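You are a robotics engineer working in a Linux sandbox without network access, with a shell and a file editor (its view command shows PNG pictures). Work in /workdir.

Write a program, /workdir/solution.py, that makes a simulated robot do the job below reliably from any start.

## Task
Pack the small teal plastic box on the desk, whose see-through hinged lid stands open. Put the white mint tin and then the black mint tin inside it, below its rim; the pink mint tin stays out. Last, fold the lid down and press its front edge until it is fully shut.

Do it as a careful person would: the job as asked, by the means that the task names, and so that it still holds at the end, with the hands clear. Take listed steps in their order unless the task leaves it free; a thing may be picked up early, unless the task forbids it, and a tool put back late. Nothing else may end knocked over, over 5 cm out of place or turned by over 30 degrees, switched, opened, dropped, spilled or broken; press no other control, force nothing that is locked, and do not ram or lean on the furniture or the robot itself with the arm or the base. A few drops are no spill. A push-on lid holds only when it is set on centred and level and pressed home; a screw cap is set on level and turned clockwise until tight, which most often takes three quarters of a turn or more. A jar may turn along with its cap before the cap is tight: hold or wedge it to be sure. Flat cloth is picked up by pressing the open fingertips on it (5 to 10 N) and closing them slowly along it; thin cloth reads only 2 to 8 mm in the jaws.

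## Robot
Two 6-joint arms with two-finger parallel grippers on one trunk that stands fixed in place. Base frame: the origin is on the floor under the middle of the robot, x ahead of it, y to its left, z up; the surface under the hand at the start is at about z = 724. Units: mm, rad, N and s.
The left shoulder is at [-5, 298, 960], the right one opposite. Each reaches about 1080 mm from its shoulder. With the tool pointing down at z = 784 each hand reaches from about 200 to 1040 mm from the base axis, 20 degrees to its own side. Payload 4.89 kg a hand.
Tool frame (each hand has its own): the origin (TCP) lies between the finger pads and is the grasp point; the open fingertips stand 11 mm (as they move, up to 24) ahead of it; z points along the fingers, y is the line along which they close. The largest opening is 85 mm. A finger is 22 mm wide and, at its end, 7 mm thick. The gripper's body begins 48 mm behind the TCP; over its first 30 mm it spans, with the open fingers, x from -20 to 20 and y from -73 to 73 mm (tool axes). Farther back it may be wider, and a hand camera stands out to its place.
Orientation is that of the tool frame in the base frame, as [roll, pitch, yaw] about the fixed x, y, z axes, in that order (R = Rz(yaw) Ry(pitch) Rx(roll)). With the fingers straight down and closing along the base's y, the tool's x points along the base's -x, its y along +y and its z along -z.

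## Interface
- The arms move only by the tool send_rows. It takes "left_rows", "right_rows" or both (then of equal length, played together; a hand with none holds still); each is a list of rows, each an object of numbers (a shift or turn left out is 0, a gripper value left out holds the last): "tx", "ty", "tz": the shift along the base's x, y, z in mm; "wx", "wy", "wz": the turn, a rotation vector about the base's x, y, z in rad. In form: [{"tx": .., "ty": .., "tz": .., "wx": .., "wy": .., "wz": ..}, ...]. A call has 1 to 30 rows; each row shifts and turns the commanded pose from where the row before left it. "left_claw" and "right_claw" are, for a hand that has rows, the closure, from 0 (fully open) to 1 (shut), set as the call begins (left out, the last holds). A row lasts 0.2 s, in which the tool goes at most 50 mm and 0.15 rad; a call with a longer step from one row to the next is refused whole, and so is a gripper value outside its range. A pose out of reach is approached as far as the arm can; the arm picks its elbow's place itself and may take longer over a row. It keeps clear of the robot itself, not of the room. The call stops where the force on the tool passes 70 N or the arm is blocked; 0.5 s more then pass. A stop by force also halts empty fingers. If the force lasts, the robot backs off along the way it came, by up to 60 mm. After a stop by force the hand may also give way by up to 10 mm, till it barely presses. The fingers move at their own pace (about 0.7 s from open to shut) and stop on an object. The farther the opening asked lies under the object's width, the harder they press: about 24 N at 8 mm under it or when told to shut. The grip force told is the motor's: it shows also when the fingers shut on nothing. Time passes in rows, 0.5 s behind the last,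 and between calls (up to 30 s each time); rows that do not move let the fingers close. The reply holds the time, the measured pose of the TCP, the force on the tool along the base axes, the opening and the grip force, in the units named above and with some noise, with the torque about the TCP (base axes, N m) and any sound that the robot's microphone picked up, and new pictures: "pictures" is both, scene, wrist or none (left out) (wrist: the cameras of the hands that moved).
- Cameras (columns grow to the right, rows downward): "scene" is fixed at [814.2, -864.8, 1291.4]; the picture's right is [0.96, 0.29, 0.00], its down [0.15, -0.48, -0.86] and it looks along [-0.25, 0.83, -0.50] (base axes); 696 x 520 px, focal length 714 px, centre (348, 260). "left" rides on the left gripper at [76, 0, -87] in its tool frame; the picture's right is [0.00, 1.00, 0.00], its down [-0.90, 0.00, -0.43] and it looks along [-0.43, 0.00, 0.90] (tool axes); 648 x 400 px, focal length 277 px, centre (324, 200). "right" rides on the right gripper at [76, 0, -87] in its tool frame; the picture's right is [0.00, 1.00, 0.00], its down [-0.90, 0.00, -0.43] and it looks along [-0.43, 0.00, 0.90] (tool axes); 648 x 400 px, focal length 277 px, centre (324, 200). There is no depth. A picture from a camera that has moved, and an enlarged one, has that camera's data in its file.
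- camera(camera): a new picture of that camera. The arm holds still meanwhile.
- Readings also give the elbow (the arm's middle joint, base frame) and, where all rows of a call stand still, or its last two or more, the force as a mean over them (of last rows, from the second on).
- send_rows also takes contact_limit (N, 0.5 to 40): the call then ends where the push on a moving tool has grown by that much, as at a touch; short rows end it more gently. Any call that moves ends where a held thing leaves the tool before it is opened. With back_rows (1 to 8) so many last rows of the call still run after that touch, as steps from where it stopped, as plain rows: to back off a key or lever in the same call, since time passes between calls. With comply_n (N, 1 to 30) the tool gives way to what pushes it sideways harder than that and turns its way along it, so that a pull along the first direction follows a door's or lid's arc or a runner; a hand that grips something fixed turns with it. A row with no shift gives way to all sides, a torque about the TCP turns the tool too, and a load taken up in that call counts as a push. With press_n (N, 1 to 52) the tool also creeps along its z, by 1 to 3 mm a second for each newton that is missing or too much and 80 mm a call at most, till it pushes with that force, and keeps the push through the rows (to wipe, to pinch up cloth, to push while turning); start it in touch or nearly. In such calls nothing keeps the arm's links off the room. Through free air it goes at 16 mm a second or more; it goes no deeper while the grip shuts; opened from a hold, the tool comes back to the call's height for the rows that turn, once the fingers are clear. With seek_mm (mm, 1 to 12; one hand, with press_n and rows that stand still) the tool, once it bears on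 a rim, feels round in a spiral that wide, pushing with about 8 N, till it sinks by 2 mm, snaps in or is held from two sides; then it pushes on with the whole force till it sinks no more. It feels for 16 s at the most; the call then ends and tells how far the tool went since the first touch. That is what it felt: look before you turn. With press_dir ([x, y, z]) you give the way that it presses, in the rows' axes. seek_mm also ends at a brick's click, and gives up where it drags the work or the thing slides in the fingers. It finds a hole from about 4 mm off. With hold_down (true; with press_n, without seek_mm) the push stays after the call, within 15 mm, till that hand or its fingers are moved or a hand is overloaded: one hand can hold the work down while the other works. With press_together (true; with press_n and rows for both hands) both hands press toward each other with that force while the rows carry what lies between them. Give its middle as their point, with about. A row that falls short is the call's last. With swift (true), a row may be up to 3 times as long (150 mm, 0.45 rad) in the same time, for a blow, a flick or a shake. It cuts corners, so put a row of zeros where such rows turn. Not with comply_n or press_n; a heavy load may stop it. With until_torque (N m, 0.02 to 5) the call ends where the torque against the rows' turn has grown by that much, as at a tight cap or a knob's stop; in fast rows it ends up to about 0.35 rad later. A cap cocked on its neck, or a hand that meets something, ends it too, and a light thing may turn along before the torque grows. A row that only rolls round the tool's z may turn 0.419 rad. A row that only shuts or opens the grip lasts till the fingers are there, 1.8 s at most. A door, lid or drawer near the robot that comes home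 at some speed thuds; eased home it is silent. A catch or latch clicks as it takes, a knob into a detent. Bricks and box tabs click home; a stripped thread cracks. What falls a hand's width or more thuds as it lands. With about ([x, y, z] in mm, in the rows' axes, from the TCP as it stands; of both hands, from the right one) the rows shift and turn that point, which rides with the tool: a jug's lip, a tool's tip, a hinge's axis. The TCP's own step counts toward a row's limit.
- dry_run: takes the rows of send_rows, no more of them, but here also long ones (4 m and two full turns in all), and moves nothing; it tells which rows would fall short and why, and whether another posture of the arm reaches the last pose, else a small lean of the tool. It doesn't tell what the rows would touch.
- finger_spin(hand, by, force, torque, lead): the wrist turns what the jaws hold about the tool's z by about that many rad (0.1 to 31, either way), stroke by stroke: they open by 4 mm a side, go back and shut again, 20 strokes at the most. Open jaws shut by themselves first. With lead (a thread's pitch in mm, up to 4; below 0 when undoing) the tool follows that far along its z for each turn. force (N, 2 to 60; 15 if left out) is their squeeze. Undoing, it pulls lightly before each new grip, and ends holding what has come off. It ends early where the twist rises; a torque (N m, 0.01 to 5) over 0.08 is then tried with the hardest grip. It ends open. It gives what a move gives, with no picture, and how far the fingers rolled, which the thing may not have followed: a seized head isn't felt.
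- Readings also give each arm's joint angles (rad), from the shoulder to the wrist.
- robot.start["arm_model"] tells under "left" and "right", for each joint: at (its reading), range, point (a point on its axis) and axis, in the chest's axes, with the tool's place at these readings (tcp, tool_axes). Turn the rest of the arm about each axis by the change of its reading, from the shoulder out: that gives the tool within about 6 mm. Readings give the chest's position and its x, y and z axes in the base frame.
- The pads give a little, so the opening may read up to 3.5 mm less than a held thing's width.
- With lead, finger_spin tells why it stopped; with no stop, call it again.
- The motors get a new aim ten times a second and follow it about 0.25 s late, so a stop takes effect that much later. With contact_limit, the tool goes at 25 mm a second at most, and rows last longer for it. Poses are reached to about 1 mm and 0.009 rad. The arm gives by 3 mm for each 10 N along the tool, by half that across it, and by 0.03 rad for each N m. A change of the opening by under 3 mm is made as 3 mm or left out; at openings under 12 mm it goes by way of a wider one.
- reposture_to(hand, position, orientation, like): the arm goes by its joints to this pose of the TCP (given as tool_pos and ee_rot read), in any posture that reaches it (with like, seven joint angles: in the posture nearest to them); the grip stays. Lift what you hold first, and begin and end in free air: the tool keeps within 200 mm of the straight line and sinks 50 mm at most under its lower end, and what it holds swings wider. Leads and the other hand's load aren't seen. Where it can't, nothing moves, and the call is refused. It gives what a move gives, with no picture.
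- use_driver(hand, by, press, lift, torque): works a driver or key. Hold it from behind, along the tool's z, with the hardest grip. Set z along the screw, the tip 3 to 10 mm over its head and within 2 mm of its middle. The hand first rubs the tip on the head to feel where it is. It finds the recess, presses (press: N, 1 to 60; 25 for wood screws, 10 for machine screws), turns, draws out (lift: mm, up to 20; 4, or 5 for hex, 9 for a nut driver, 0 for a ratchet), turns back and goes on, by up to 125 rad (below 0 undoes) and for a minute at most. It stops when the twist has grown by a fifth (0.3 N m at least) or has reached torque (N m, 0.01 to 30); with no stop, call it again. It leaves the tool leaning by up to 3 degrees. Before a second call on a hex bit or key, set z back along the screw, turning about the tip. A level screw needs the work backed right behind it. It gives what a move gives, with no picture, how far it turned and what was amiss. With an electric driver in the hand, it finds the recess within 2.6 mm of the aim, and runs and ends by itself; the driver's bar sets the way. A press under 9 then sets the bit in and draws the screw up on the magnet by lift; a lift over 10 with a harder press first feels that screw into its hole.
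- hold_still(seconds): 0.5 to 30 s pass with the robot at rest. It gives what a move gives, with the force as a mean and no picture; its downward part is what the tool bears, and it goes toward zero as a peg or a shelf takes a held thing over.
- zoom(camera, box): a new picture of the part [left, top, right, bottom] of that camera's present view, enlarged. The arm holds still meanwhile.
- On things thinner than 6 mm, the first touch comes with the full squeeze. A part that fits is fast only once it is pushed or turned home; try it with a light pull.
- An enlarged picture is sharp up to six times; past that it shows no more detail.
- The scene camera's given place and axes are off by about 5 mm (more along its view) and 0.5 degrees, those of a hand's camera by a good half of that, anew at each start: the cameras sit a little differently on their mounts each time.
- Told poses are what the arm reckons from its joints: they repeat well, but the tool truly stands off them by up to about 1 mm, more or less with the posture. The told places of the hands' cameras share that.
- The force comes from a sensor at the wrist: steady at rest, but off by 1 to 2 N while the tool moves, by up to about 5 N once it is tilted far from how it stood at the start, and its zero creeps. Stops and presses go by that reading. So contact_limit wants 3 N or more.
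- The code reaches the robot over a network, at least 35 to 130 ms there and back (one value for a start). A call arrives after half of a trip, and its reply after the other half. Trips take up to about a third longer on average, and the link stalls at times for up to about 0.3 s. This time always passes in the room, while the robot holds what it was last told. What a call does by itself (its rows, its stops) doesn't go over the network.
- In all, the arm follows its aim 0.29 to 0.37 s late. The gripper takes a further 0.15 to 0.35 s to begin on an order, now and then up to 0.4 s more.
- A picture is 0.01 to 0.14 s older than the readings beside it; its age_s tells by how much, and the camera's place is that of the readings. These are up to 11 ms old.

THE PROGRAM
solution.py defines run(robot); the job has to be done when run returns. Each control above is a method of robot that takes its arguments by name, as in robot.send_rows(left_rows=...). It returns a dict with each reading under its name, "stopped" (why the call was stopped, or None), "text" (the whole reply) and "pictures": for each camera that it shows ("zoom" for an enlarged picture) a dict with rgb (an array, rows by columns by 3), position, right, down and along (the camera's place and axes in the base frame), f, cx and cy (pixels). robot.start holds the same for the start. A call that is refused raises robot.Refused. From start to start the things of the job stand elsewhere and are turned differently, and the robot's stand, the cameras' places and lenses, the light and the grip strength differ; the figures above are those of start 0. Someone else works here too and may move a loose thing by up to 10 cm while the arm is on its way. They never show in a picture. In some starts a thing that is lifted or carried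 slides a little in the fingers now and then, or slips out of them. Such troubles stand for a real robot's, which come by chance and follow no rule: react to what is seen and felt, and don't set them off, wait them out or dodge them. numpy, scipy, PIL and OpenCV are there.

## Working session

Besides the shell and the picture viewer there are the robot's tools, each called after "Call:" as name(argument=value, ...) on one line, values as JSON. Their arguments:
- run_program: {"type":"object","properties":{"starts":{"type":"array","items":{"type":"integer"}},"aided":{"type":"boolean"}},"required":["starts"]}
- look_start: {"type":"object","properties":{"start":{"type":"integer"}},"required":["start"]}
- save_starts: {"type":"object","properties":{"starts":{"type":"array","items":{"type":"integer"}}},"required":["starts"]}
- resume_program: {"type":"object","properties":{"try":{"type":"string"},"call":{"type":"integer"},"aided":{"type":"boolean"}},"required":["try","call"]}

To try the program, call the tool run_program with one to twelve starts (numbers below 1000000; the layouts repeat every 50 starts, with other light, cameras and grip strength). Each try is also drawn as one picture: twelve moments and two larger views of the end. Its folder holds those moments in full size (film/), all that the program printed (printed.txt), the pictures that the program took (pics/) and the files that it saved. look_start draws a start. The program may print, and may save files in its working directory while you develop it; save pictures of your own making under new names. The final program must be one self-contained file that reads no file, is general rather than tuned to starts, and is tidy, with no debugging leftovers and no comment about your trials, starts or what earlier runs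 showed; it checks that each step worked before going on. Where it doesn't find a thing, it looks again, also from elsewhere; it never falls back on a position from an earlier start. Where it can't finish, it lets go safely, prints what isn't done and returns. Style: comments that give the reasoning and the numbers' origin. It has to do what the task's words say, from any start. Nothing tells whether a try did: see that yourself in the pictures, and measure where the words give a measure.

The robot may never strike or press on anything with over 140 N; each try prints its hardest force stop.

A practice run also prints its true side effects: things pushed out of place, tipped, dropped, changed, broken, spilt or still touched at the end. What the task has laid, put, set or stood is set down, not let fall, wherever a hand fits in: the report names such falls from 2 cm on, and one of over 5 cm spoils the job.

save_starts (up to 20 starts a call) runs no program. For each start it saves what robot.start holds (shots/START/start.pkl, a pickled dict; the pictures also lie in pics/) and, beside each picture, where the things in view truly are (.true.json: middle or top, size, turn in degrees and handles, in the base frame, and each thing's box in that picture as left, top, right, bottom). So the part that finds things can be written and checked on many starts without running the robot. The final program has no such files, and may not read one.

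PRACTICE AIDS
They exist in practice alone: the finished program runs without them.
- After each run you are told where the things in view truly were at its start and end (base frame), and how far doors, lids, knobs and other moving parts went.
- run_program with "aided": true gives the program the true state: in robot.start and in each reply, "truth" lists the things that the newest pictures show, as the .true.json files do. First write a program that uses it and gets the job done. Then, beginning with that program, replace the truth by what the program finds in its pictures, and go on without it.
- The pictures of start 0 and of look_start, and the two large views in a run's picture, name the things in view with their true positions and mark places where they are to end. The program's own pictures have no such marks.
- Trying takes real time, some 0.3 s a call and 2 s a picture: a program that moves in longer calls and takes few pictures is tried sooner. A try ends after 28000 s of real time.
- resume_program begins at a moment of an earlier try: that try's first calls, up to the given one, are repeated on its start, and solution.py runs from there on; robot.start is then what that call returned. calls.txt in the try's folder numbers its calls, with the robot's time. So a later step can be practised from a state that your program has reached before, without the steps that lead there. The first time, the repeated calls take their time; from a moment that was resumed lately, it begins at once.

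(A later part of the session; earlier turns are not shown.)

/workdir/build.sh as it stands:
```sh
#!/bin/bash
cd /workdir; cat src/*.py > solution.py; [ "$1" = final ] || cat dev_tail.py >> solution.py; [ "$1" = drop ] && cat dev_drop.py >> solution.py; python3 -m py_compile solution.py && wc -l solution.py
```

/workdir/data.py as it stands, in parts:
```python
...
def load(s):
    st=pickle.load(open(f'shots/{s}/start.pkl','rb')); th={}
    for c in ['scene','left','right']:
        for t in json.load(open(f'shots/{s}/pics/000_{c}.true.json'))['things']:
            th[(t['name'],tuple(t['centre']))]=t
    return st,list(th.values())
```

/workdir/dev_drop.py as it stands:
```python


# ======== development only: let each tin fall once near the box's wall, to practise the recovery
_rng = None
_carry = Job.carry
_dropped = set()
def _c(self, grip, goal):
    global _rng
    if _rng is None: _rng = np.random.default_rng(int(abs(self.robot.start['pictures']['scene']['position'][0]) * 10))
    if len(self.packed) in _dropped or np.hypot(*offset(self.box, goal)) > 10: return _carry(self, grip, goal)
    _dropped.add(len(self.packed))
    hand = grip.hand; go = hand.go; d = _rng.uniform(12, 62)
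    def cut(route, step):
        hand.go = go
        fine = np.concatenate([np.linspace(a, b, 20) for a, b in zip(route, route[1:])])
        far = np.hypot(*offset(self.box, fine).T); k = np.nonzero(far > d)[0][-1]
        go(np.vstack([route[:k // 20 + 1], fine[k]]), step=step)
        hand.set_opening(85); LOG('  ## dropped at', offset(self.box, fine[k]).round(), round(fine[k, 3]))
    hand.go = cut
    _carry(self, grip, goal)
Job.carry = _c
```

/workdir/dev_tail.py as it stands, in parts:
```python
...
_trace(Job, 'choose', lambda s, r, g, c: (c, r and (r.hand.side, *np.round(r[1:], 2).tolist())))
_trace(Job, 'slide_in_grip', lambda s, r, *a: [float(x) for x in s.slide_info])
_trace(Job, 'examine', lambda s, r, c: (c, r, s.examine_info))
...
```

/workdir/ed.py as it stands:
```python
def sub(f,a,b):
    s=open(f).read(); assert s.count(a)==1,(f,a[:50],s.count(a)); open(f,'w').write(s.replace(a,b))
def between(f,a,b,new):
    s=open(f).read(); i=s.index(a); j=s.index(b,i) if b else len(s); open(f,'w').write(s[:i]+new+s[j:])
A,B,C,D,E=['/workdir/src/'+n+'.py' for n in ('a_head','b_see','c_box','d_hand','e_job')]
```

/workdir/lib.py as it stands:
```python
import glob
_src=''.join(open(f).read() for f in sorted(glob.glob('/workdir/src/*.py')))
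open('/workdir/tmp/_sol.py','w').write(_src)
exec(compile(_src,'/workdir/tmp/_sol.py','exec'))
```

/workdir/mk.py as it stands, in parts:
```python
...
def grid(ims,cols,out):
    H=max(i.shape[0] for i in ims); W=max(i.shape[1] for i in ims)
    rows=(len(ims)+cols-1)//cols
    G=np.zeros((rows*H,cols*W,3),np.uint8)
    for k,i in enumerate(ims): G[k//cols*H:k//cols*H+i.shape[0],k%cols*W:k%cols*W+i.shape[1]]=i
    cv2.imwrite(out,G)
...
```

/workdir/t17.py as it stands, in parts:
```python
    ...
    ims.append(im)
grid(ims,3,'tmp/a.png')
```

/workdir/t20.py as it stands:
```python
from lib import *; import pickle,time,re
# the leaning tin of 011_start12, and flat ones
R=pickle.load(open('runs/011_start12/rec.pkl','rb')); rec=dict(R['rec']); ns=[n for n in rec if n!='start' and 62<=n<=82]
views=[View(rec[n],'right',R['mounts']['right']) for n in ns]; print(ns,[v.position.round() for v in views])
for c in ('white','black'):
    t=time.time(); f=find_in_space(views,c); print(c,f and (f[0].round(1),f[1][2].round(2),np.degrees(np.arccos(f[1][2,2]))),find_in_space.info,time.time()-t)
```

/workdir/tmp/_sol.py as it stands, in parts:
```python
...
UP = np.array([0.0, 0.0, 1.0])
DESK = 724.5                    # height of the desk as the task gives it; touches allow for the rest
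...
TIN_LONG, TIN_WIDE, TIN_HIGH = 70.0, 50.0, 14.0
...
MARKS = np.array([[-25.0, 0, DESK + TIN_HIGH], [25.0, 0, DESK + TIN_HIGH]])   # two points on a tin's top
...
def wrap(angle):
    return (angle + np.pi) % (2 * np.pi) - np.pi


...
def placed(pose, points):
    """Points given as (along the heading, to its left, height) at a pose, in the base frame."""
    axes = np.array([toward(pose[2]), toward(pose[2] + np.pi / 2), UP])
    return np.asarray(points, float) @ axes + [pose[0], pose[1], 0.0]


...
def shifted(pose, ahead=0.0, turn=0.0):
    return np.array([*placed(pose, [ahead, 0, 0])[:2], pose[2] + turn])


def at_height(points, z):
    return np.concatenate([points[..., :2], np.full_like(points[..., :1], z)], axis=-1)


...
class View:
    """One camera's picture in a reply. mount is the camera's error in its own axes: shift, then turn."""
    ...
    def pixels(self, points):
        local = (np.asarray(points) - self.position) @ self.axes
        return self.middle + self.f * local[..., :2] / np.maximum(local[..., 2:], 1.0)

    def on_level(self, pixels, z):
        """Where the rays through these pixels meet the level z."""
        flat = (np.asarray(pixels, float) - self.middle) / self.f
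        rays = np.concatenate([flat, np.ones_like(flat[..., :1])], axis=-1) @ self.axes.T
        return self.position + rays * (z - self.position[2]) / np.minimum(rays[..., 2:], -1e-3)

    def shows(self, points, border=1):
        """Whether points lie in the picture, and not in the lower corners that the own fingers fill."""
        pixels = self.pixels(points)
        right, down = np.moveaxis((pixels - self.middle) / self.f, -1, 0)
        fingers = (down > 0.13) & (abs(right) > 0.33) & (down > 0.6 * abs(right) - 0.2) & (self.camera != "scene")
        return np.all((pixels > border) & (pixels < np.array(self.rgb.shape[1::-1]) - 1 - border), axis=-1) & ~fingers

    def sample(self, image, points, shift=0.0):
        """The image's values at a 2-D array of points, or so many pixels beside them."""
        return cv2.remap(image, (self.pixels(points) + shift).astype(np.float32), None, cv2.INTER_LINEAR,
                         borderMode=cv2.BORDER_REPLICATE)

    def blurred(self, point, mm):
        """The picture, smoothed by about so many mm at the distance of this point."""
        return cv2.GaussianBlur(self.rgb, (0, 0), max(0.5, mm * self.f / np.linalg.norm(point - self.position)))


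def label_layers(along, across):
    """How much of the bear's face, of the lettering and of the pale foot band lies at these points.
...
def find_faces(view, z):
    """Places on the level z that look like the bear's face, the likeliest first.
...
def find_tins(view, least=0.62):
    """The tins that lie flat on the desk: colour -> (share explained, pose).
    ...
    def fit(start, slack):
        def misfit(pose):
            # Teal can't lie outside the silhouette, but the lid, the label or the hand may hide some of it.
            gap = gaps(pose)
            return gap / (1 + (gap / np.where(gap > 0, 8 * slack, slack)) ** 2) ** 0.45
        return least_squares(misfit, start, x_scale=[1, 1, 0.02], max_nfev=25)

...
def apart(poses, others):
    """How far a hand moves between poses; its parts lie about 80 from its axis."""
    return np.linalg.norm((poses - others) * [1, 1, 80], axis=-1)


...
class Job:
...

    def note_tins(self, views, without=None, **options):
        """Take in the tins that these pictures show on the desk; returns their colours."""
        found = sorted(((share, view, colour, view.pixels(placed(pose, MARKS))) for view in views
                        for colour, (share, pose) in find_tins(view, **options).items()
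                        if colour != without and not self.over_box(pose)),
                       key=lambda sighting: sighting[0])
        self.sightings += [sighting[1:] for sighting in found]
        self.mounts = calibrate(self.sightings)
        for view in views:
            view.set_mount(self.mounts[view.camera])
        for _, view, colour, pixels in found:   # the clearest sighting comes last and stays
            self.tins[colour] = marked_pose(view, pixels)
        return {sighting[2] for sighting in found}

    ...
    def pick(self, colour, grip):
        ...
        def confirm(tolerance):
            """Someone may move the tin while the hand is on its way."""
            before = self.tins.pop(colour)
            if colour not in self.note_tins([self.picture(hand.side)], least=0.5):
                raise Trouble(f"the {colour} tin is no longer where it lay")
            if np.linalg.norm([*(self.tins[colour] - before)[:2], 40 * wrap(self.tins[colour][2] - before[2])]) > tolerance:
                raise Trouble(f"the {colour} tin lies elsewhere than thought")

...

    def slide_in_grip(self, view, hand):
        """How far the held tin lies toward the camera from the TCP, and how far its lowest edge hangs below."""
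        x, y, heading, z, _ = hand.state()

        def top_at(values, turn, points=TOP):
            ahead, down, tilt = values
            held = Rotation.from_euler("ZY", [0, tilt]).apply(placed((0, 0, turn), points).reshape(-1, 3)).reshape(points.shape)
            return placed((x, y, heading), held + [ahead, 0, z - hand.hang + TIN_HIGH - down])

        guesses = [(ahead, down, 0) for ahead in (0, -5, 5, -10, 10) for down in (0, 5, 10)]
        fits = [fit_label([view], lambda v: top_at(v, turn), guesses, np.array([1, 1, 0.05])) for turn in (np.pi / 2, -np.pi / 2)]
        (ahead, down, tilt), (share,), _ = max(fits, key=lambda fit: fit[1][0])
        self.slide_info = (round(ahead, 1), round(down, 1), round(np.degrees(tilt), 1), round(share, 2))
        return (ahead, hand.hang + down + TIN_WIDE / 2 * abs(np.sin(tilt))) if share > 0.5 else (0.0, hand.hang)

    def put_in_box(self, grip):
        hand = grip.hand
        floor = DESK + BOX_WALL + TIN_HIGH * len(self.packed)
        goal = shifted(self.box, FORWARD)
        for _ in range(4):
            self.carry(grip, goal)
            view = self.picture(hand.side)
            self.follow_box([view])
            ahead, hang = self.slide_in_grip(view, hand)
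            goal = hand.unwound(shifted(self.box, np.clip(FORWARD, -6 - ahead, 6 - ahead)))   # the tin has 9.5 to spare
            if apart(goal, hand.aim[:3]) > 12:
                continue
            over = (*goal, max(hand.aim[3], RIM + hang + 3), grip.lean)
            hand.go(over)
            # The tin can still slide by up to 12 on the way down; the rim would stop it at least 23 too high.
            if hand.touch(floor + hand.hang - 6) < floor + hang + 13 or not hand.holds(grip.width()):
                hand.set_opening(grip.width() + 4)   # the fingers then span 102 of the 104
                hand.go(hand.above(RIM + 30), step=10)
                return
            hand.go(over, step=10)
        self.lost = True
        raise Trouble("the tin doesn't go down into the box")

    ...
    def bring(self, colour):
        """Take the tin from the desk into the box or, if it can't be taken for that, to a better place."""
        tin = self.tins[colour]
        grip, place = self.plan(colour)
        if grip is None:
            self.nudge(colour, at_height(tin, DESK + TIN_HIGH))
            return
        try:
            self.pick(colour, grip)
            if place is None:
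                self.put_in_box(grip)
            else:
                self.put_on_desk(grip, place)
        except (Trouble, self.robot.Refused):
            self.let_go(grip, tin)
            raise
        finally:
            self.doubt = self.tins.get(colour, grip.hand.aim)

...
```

```bash
cd /workdir && python3 - <<'EOF'
from ed import *
between(B,'# Fitting points on a tin','def find_faces','''def pattern(colours):
    """Colours at the TOP points without their mean and the light's slope, scaled to length 1."""
    colours = colours.reshape(-1, 3)
    rest = np.ravel(colours - PLAIN @ (PLAIN.T @ colours))
    return rest / np.sqrt(rest @ rest + len(rest))   # one grey level is added, so that a blank patch matches nothing


# Fitting points on a tin's flat top, 1 mm apart.
TOP = at_height(np.stack(np.meshgrid(np.arange(-31.0, 32), np.arange(-20.0, 21), indexing="ij"), axis=-1), 0.0)
PLAIN = np.linalg.qr(at_height(TOP, 1.0).reshape(-1, 3))[0]
# By how much face, lettering and foot band differ from the tin's own colour (RGB, in close pictures).
PRINTS = {colour: pattern(label_layers(TOP[..., 0], TOP[..., 1]) @ layers) for colour, layers in {
    "white": [(1, -22, -45), (-75, -73, -71), (0, -1, -6)],
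    "pink": [(5, 22, -16), (-71, -42, -51), (2, 42, 20)],
    "black": [(99, 75, 49), (118, 117, 112), (105, 101, 94)]}.items()}
FACE = 4.5                      # the middle of the face, with its ears, lies this far behind the tin's
HEADINGS = np.radians(np.arange(0, 360, 15))


def fit_label(views, colours, top_at, guesses, steps):
    """Fit the print of one of these colours to pictures; top_at(values) gives the TOP points in the base frame.

    Starts from the best of the guesses; steps are the values' changes that move the top by about 1 mm.
    Returns the values, each picture's correlation with the print, and the colour.
    """
    images = [view.blurred(top_at(guesses[0]).mean(axis=(0, 1)), 1.1) for view in views]
    prints = np.array([PRINTS[colour] for colour in colours])

    def seen(values):
        top = top_at(values)
        return np.array([pattern(view.sample(image, top)) * view.shows(top[::10, ::10]).all() for view, image in zip(views, images)])

    def scores(values):   # cubed, so that pictures in which the tin is hidden count for little
        return np.sum((seen(values) @ prints.T) ** 3, axis=0)

    values = np.array(max(guesses, key=lambda guess: scores(guess).max()), float)
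    for _ in range(15):   # Gauss-Newton, with slopes over a whole step: the picture is grainy
        now, best = seen(values), prints[np.argmax(scores(values))]
        matches = now @ best
        weights = np.maximum(matches, 0.01)[:, None]
        slopes = np.array([np.ravel(weights * (seen(values + d) - seen(values - d))) for d in np.diag(steps) / 2]).T
        change = np.clip(np.linalg.lstsq(slopes, np.ravel(weights * (best - weights * now)), rcond=None)[0], -2, 2)
        values += change * steps
        if abs(change).max() < 0.03:
            break
    return values, matches, colours[np.argmax(scores(values))]


''')
between(B,'def find_tins','def marked_pose','''def find_tins(view, least=0.78):
    """The tins that lie flat on the desk: colour -> (correlation, pose).

    A tin matches its print by 0.85 and more, somewhat less from very close, other things by under 0.7.
    """
    top, found = TOP + (DESK + TIN_HIGH) * UP, {}
    for x, y, _ in find_faces(view, DESK + TIN_HIGH):
        guesses = [shifted((x, y, heading), FACE) for heading in HEADINGS]
        pose, (match,), colour = fit_label([view], list(PRINTS), lambda p: placed(p, top), guesses, np.array([1, 1, 0.04]))
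        if match > found.get(colour, (least,))[0]:
            found[colour] = (match, pose)
    return found


def find_in_space(views, colour):
    """A tin however it lies: the middle of its top and its axes, or None.

    One picture finds the print; the others then settle how far away it is and which way it tilts.
    """
    def top_at(values):   # the place of the face, then heading, pitch and roll
        return (TOP + [FACE, 0, 0]) @ Rotation.from_euler("ZYX", values[3:]).as_matrix().T + values[:3]

    steps = np.array([1, 1, 1.5, 0.04, 0.06, 0.08])
    tilts = [(0, 0)] + [np.radians(angle) * axis for angle in (-70, -50, -25, 25, 50, 70) for axis in np.eye(2)]
    fits = []
    for view in views:
        for face in find_faces(view, DESK + 25)[:4]:
            guesses = [(*face, heading, *tilt) for heading in HEADINGS for tilt in tilts]
            values, (match,), seen = fit_label([view], list(PRINTS), top_at, guesses, steps)
            if seen == colour and match > 0.7:
                guesses = [(*view.on_level(view.pixels(values[:3]), DESK + height), values[3], *tilt)
                           for height in range(14, 57, 6) for tilt in (values[4:], *tilts)]
                fits.append(fit_label(views, [colour], top_at, guesses, steps))
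    values, matches, _ = max(fits, key=lambda fit: np.sum(fit[1] ** 3), default=(None, np.zeros(1), None))
    find_in_space.info = matches.round(2).tolist()
    if matches.max() < 0.75:
        return None
    return top_at(values).mean(axis=(0, 1)), Rotation.from_euler("ZYX", values[3:]).as_matrix().T


''')
EOF
cat > t23.py <<'EOF'
from lib import *; from data import load; import time,collections,pickle,glob
print([[round(a@b,2) for a in PRINTS.values()] for b in PRINTS.values()])
LL=pickle.load(open('tmp/layouts.pkl','rb'))
sh=collections.defaultdict(list); t0=time.time(); top=TOP + (DESK + TIN_HIGH) * UP; n=0
for s in range(40):
    st,th=load(s); tins=LL[s]['tins']
    for c in ['scene','left','right']:
        v=View(st,c,np.zeros(6)); n+=1
        for x,y,_ in find_faces(v,DESK+TIN_HIGH):
            p,(m,),k=fit_label([v],list(PRINTS),lambda p:placed(p,top),[shifted((x,y,h),FACE) for h in HEADINGS],np.array([1,1,.04]))
            t=tins[k]; ok=np.hypot(*(p[:2]-t[:2]))<25 and abs(wrap(p[2]-t[2]))<.12
            sh[c=='scene',k,bool(ok)].append(m)
            if not ok and m>.68: print('false',s,c,k,p.round(1),round(m,2),{q:round(np.hypot(*(p[:2]-t[:2]))) for q,t in tins.items()})
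for k in sorted(sh): print(k,len(sh[k]),np.percentile(sh[k],[0,5,25,50,95,100]).round(2))
print((time.time()-t0)/n)
EOF
python3 t23.py; python3 t20.py
```

```text
[[np.float64(1.0), np.float64(0.76), np.float64(-0.66)], [np.float64(0.76), np.float64(0.99), np.float64(-0.26)], [np.float64(-0.66), np.float64(-0.26), np.float64(1.0)]]
false 12 left white [866.8 102.6   4.9] 0.78 {'white': 195, 'black': 128, 'pink': 4}
false 22 scene pink [848.   74.2   5.1] 0.91 {'black': 333, 'white': 158, 'pink': 37}
false 22 scene white [714.2 126.5   3.8] 0.91 {'black': 367, 'white': 34, 'pink': 130}
(False, 'black', False) 11 [0.34 0.34 0.37 0.43 0.52 0.53]
(False, 'black', True) 47 [0.78 0.94 0.95 0.96 0.97 0.97]
(False, 'pink', False) 3 [0.41 0.42 0.47 0.53 0.54 0.54]
(False, 'pink', True) 50 [0.   0.87 0.89 0.91 0.93 0.94]
(False, 'white', False) 37 [0.   0.   0.   0.   0.49 0.78]
(False, 'white', True) 56 [0.   0.65 0.9  0.92 0.94 0.94]
(True, 'black', False) 8 [0.25 0.27 0.36 0.44 0.54 0.57]
(True, 'black', True) 40 [0.92 0.94 0.96 0.96 0.97 0.97]
(True, 'pink', False) 1 [0.91 0.91 0.91 0.91 0.91 0.91]
(True, 'pink', True) 31 [0.72 0.82 0.9  0.9  0.92 0.92]
(True, 'white', False) 7 [0.   0.13 0.42 0.49 0.8  0.91]
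(True, 'white', True) 37 [0.89 0.89 0.9  0.91 0.92 0.92]
0.08672900199890136
[62, 65, 67, 69, 71, 73, 75, 77, 79, 81] [array([ 665.,   39., 1030.]), array([ 718., -256., 1039.]), array([ 606., -332., 1039.]), array([ 721., -304., 1038.]), array([ 721.,  -34., 1039.]), array([ 606.,   79., 1039.]), array([ 718.,   53., 1039.]), array([ 660.,   53., 1038.]), array([ 804., -296., 1038.]), array([661.,  25., 891.])]
white (array([703.2, -69.2, 751.5]), array([-0.31,  0.86,  0.4 ]), np.float64(66.5938237993308)) [0.88, 0.0, 0.07, 0.08, 0.0, 0.88, 0.89, 0.88, -0.27, 0.9] 4.2332727909088135
black (array([804.2,  -9. , 738.6]), array([ 0.01, -0.  ,  1.  ]), np.float64(0.42670390431911165)) [0.95, 0.0, 0.95, 0.96, 0.95, 0.0, 0.95, 0.96, 0.0, 0.94] 4.307569980621338
```

```bash
cd /workdir && cat > t23.py <<'EOF'
from lib import *; from data import load; import time,collections,pickle,glob; from mk import grid
LL=pickle.load(open('tmp/layouts.pkl','rb'))
top=TOP + (DESK + TIN_HIGH) * UP; ims=[]; big=at_height(np.stack(np.meshgrid(np.arange(-60.0,60,.6),np.arange(-60.0,60,.6),indexing='ij'),-1),DESK+TIN_HIGH)
for s in range(40):
    st,th=load(s); tins=LL[s]['tins']
    for c in ['scene','left','right']:
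        v=View(st,c,np.zeros(6))
        for x,y,_ in find_faces(v,DESK+TIN_HIGH):
            p,(m,),k=fit_label([v],list(PRINTS),lambda p:placed(p,top),[shifted((x,y,h),FACE) for h in HEADINGS],np.array([1,1,.04]))
            if .58<m<.86:
                im=np.ascontiguousarray(v.sample(v.rgb,placed(p,big)).astype(np.uint8)[...,::-1]); 
                sc=[round(float(pattern(v.sample(v.blurred(placed(p,top)[0,0],1.1),placed(p,top)))@q),2) for q in PRINTS.values()]
                cv2.putText(im,f'{s}{c[0]} {sc}',(2,14),0,.42,(0,255,0)); ims.append(im)
grid(ims,5,'tmp/a.png')
EOF
python3 t23.py
```

```text
(no output)
```

View /workdir/tmp/a.png

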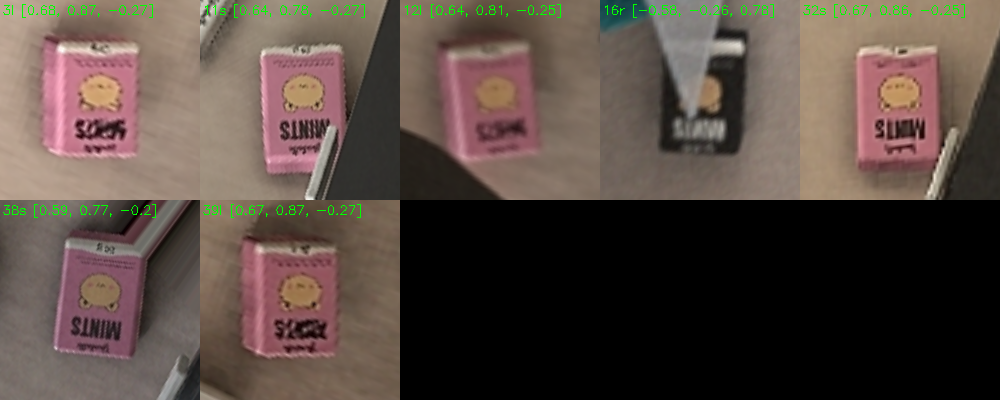

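```bash
cd /workdir && python3 - <<'EOF'
from ed import *
sub(B,"np.array([pattern(view.sample(image, top)) * view.shows(top[::10, ::10]).all() for view, image in zip(views, images)])","np.array([pattern(view.sample(image, top)) for view, image in zip(views, images)])")
between(B,'''    for _ in range(15):   # Gauss''','def find_faces','''    for _ in range(15):   # Gauss-Newton, with slopes over a whole step: the picture is grainy
        now, best = seen(values), prints[np.argmax(scores(values))]
        weights = np.maximum(now @ best, 0.01)[:, None]
        slopes = np.array([np.ravel(weights * (seen(values + d) - seen(values - d))) for d in np.diag(steps) / 2]).T
        change = np.clip(np.linalg.lstsq(slopes, np.ravel(weights * (best - weights * now)), rcond=None)[0], -2, 2)
        values += change * steps
        if abs(change).max() < 0.03:
            break
    best = np.argmax(scores(values))
    return values, seen(values) @ prints[best], colours[best]


''')
sub(B,"        if match > found.get(colour, (least,))[0]:","        if match > found.get(colour, (0.72,))[0] and view.shows(placed(pose, top)).all():")
sub(B,"def find_tins(view, least=0.78):","def find_tins(view):")
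sub(B,"A tin matches its print by 0.85 and more, somewhat less from very close, other things by under 0.7.","A tin matches its print by 0.8 and more, other things by under 0.6.")
sub(E,"def note_tins(self, views, without=None, **options):","def note_tins(self, views, without=None):")
sub(E,'''sorted(((share, view, colour, view.pixels(placed(pose, MARKS))) for view in views
                        for colour, (share, pose) in find_tins(view, **options).items()''','''sorted(((match, view, colour, view.pixels(placed(pose, MARKS))) for view in views
                        for colour, (match, pose) in find_tins(view).items()''')
sub(E,", least=0.5)",")")
sub(E,"def slide_in_grip(self, view, hand):","def slide_in_grip(self, view, hand, colour):")
sub(E,"fit_label([view], lambda v: top_at(v, turn),","fit_label([view], [colour], lambda v: top_at(v, turn),")
sub(E,"(ahead, down, tilt), (share,), _ =","(ahead, down, tilt), (match,), _ =")
sub(E,"round(share, 2))","round(match, 2))")
sub(E,"if share > 0.5 else","if match > 0.65 else")
sub(E,"def put_in_box(self, grip):","def put_in_box(self, grip, colour):")
sub(E,"self.slide_in_grip(view, hand)","self.slide_in_grip(view, hand, colour)")
sub(E,"self.put_in_box(grip)","self.put_in_box(grip, colour)")
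EOF
cat > t24.py <<'EOF'
# all run pictures: match of true and false tins, and position error with the run's final mounts
from lib import *; import time,collections,pickle,glob
sh=collections.defaultdict(list); err=collections.defaultdict(list); top=TOP + (DESK + TIN_HIGH) * UP
for f in sorted(glob.glob('runs/01[01]*/rec.pkl')):
    R=pickle.load(open(f,'rb'))
    for n,r in R['rec'][1:]:
        cam=list(r['pictures'])[0]; v=View(r,cam,R['mounts'][cam]); close=v.position[2]<930
        T=[t for t in r['truth'] if 'mint' in t['name']]
        for x,y,_ in find_faces(v,DESK+TIN_HIGH):
            p,(m,),k=fit_label([v],list(PRINTS),lambda p:placed(p,top),[shifted((x,y,h),FACE) for h in HEADINGS],np.array([1,1,.04]))
            if not v.shows(placed(p,top)).all(): continue
            t=min(T,key=lambda t:np.hypot(*(p[:2]-t['centre'][:2])),default=None)
            e=99 if t is None else np.hypot(*(p[:2]-t['centre'][:2]))
            kind='none' if e>30 else 'flat' if abs(t['centre'][2]-732)<1.5 else 'high'
            sh[close,k,kind].append(m)
            if kind=='flat' and m>.72: err[close,k].append(e)
            if (kind=='none' and m>.62) or (kind=='flat' and m<.8): print(f[5:-8],n,k,kind,round(m,2),round(e,1),round(v.position[2]))
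for k in sorted(sh): print(k,len(sh[k]),np.percentile(sh[k],[0,5,25,50,95,100]).round(2))
for k in sorted(err): print(k,np.percentile(err[k],[25,50,95,100]).round(1))
EOF
python3 t24.py; python3 t20.py
```

```text
010_start14 5 pink none 0.88 130.0 1041
010_start18 23 pink flat 0.51 0.7 828
010_start19 50 black none 0.63 33.2 874
010_start23 20 pink flat 0.62 1.3 911
010_start31 5 pink none 0.9 178.5 1035
010_start31 42 black flat 0.78 1.3 1035
010_start31 42 white flat 0.3 11.0 1035
010_start31 44 black flat 0.79 1.2 1035
010_start31 44 white flat 0.31 11.0 1035
010_start31 46 black flat 0.78 1.3 1035
010_start31 46 white flat 0.33 11.0 1035
010_start31 48 black flat 0.78 1.6 1036
010_start31 48 white flat 0.3 11.1 1036
010_start33 5 pink none 0.87 157.9 1037
010_start33 15 black flat 0.77 1.0 1037
011_start12 7 black flat 0.52 19.2 1039
011_start12 23 white flat 0.79 0.7 824
011_start12 39 black flat 0.52 19.7 1038
011_start12 55 white flat 0.79 0.4 825
011_start17 5 pink none 0.92 148.5 1034
011_start31 5 pink none 0.91 178.4 1036
011_start31 51 pink none 0.91 170.8 1035
011_start31 81 white flat 0.77 0.3 835
011_start31 112 pink none 0.91 211.1 1035
011_start31 133 pink none 0.91 211.6 1036
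011_start31 154 pink none 0.91 210.7 1035
011_start31 177 pink none 0.91 211.5 1035
011_start31 198 pink none 0.91 210.7 1036
011_start31 219 pink none 0.9 211.4 1036
011_start31 240 pink none 0.91 211.6 1035
011_start31 261 pink none 0.91 211.0 1036
011_start31 282 pink none 0.91 211.1 1036
011_start33 5 pink none 0.87 157.9 1036
011_start33 15 black flat 0.77 1.1 1036
011_start37 5 pink none 0.87 105.0 1040
011_start37 35 pink none 0.88 104.7 1039
011_start37 67 pink none 0.88 104.5 1039
011_start37 99 pink none 0.87 105.3 1040
011_start37 131 pink none 0.87 105.0 1040
011_start37 163 pink none 0.88 104.7 1040
011_start37 195 pink none 0.87 105.1 1040
011_start37 227 pink none 0.87 105.1 1040
011_start37 259 pink none 0.87 104.5 1040
011_start37 291 pink none 0.87 105.1 1040
011_start37 323 pink none 0.87 105.4 1040
011_start37 355 pink none 0.87 104.8 1039
011_start39 61 black none 0.65 35.0 874
011_start39 95 black none 0.64 33.6 874
011_start53 7 black flat 0.79 1.5 1035
011_start53 34 black flat 0.76 0.3 1034
011_start53 41 black flat 0.79 1.0 1034
011_start53 53 black flat 0.77 0.6 1034
011_start8 17 pink flat 0.38 7.6 1037
011_start8 23 white flat 0.8 0.7 822
(np.False_, 'black', 'flat') 282 [0.52 0.8  0.95 0.96 0.97 0.97]
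(np.False_, 'black', 'high') 25 [0.37 0.38 0.4  0.91 0.93 0.93]
(np.False_, 'black', 'none') 33 [0.34 0.36 0.38 0.41 0.58 0.62]
(np.False_, 'pink', 'flat') 246 [0.38 0.88 0.89 0.9  0.92 0.93]
(np.False_, 'pink', 'none') 31 [0.38 0.5  0.87 0.88 0.91 0.92]
(np.False_, 'white', 'flat') 182 [0.3  0.86 0.89 0.9  0.92 0.94]
(np.False_, 'white', 'high') 143 [0.63 0.65 0.82 0.84 0.88 0.89]
(np.False_, 'white', 'none') 6 [0.42 0.43 0.47 0.56 0.56 0.57]
(np.True_, 'black', 'flat') 46 [0.92 0.94 0.94 0.96 0.97 0.97]
(np.True_, 'black', 'none') 9 [0.41 0.42 0.54 0.57 0.65 0.65]
(np.True_, 'pink', 'flat') 15 [0.51 0.59 0.89 0.9  0.92 0.92]
(np.True_, 'pink', 'high') 1 [0.48 0.48 0.48 0.48 0.48 0.48]
(np.True_, 'pink', 'none') 8 [0.52 0.52 0.54 0.55 0.58 0.58]
(np.True_, 'white', 'flat') 87 [0.77 0.82 0.9  0.91 0.93 0.94]
(np.True_, 'white', 'high') 21 [0.38 0.38 0.45 0.52 0.77 0.77]
(np.True_, 'white', 'none') 16 [0.41 0.44 0.46 0.51 0.56 0.58]
(np.False_, 'black') [0.7 1.  1.8 2.2]
(np.False_, 'pink') [0.8 1.  1.6 1.8]
(np.False_, 'white') [0.5 0.9 1.5 2.1]
(np.True_, 'black') [0.3 0.6 1.3 1.7]
(np.True_, 'pink') [0.5 0.9 1.5 1.6]
(np.True_, 'white') [0.6 0.8 1.3 1.6]
[62, 65, 67, 69, 71, 73, 75, 77, 79, 81] [array([ 665.,   39., 1030.]), array([ 718., -256., 1039.]), array([ 606., -332., 1039.]), array([ 721., -304., 1038.]), array([ 721.,  -34., 1039.]), array([ 606.,   79., 1039.]), array([ 718.,   53., 1039.]), array([ 660.,   53., 1038.]), array([ 804., -296., 1038.]), array([661.,  25., 891.])]
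white (array([703. , -69.1, 751.8]), array([-0.31,  0.87,  0.39]), np.float64(66.94791849861647)) [0.88, 0.26, -0.03, -0.0, 0.89, 0.88, 0.89, 0.88, -0.27, 0.9] 3.7046146392822266
black (array([804.2,  -8.9, 738.6]), array([ 0., -0.,  1.]), np.float64(0.2993087216245039)) [0.95, -0.13, 0.95, 0.96, 0.95, 0.94, 0.95, 0.96, 0.93, 0.94] 3.9050378799438477
```

```bash
cd /workdir && sed -i "s/_trace(Job, 'slide_in_grip', lambda s, r, \*a/_trace(Job, 'slide_in_grip', lambda s, r, *a/" dev_tail.py && ./build.sh drop
```

```text
1140 solution.py
```

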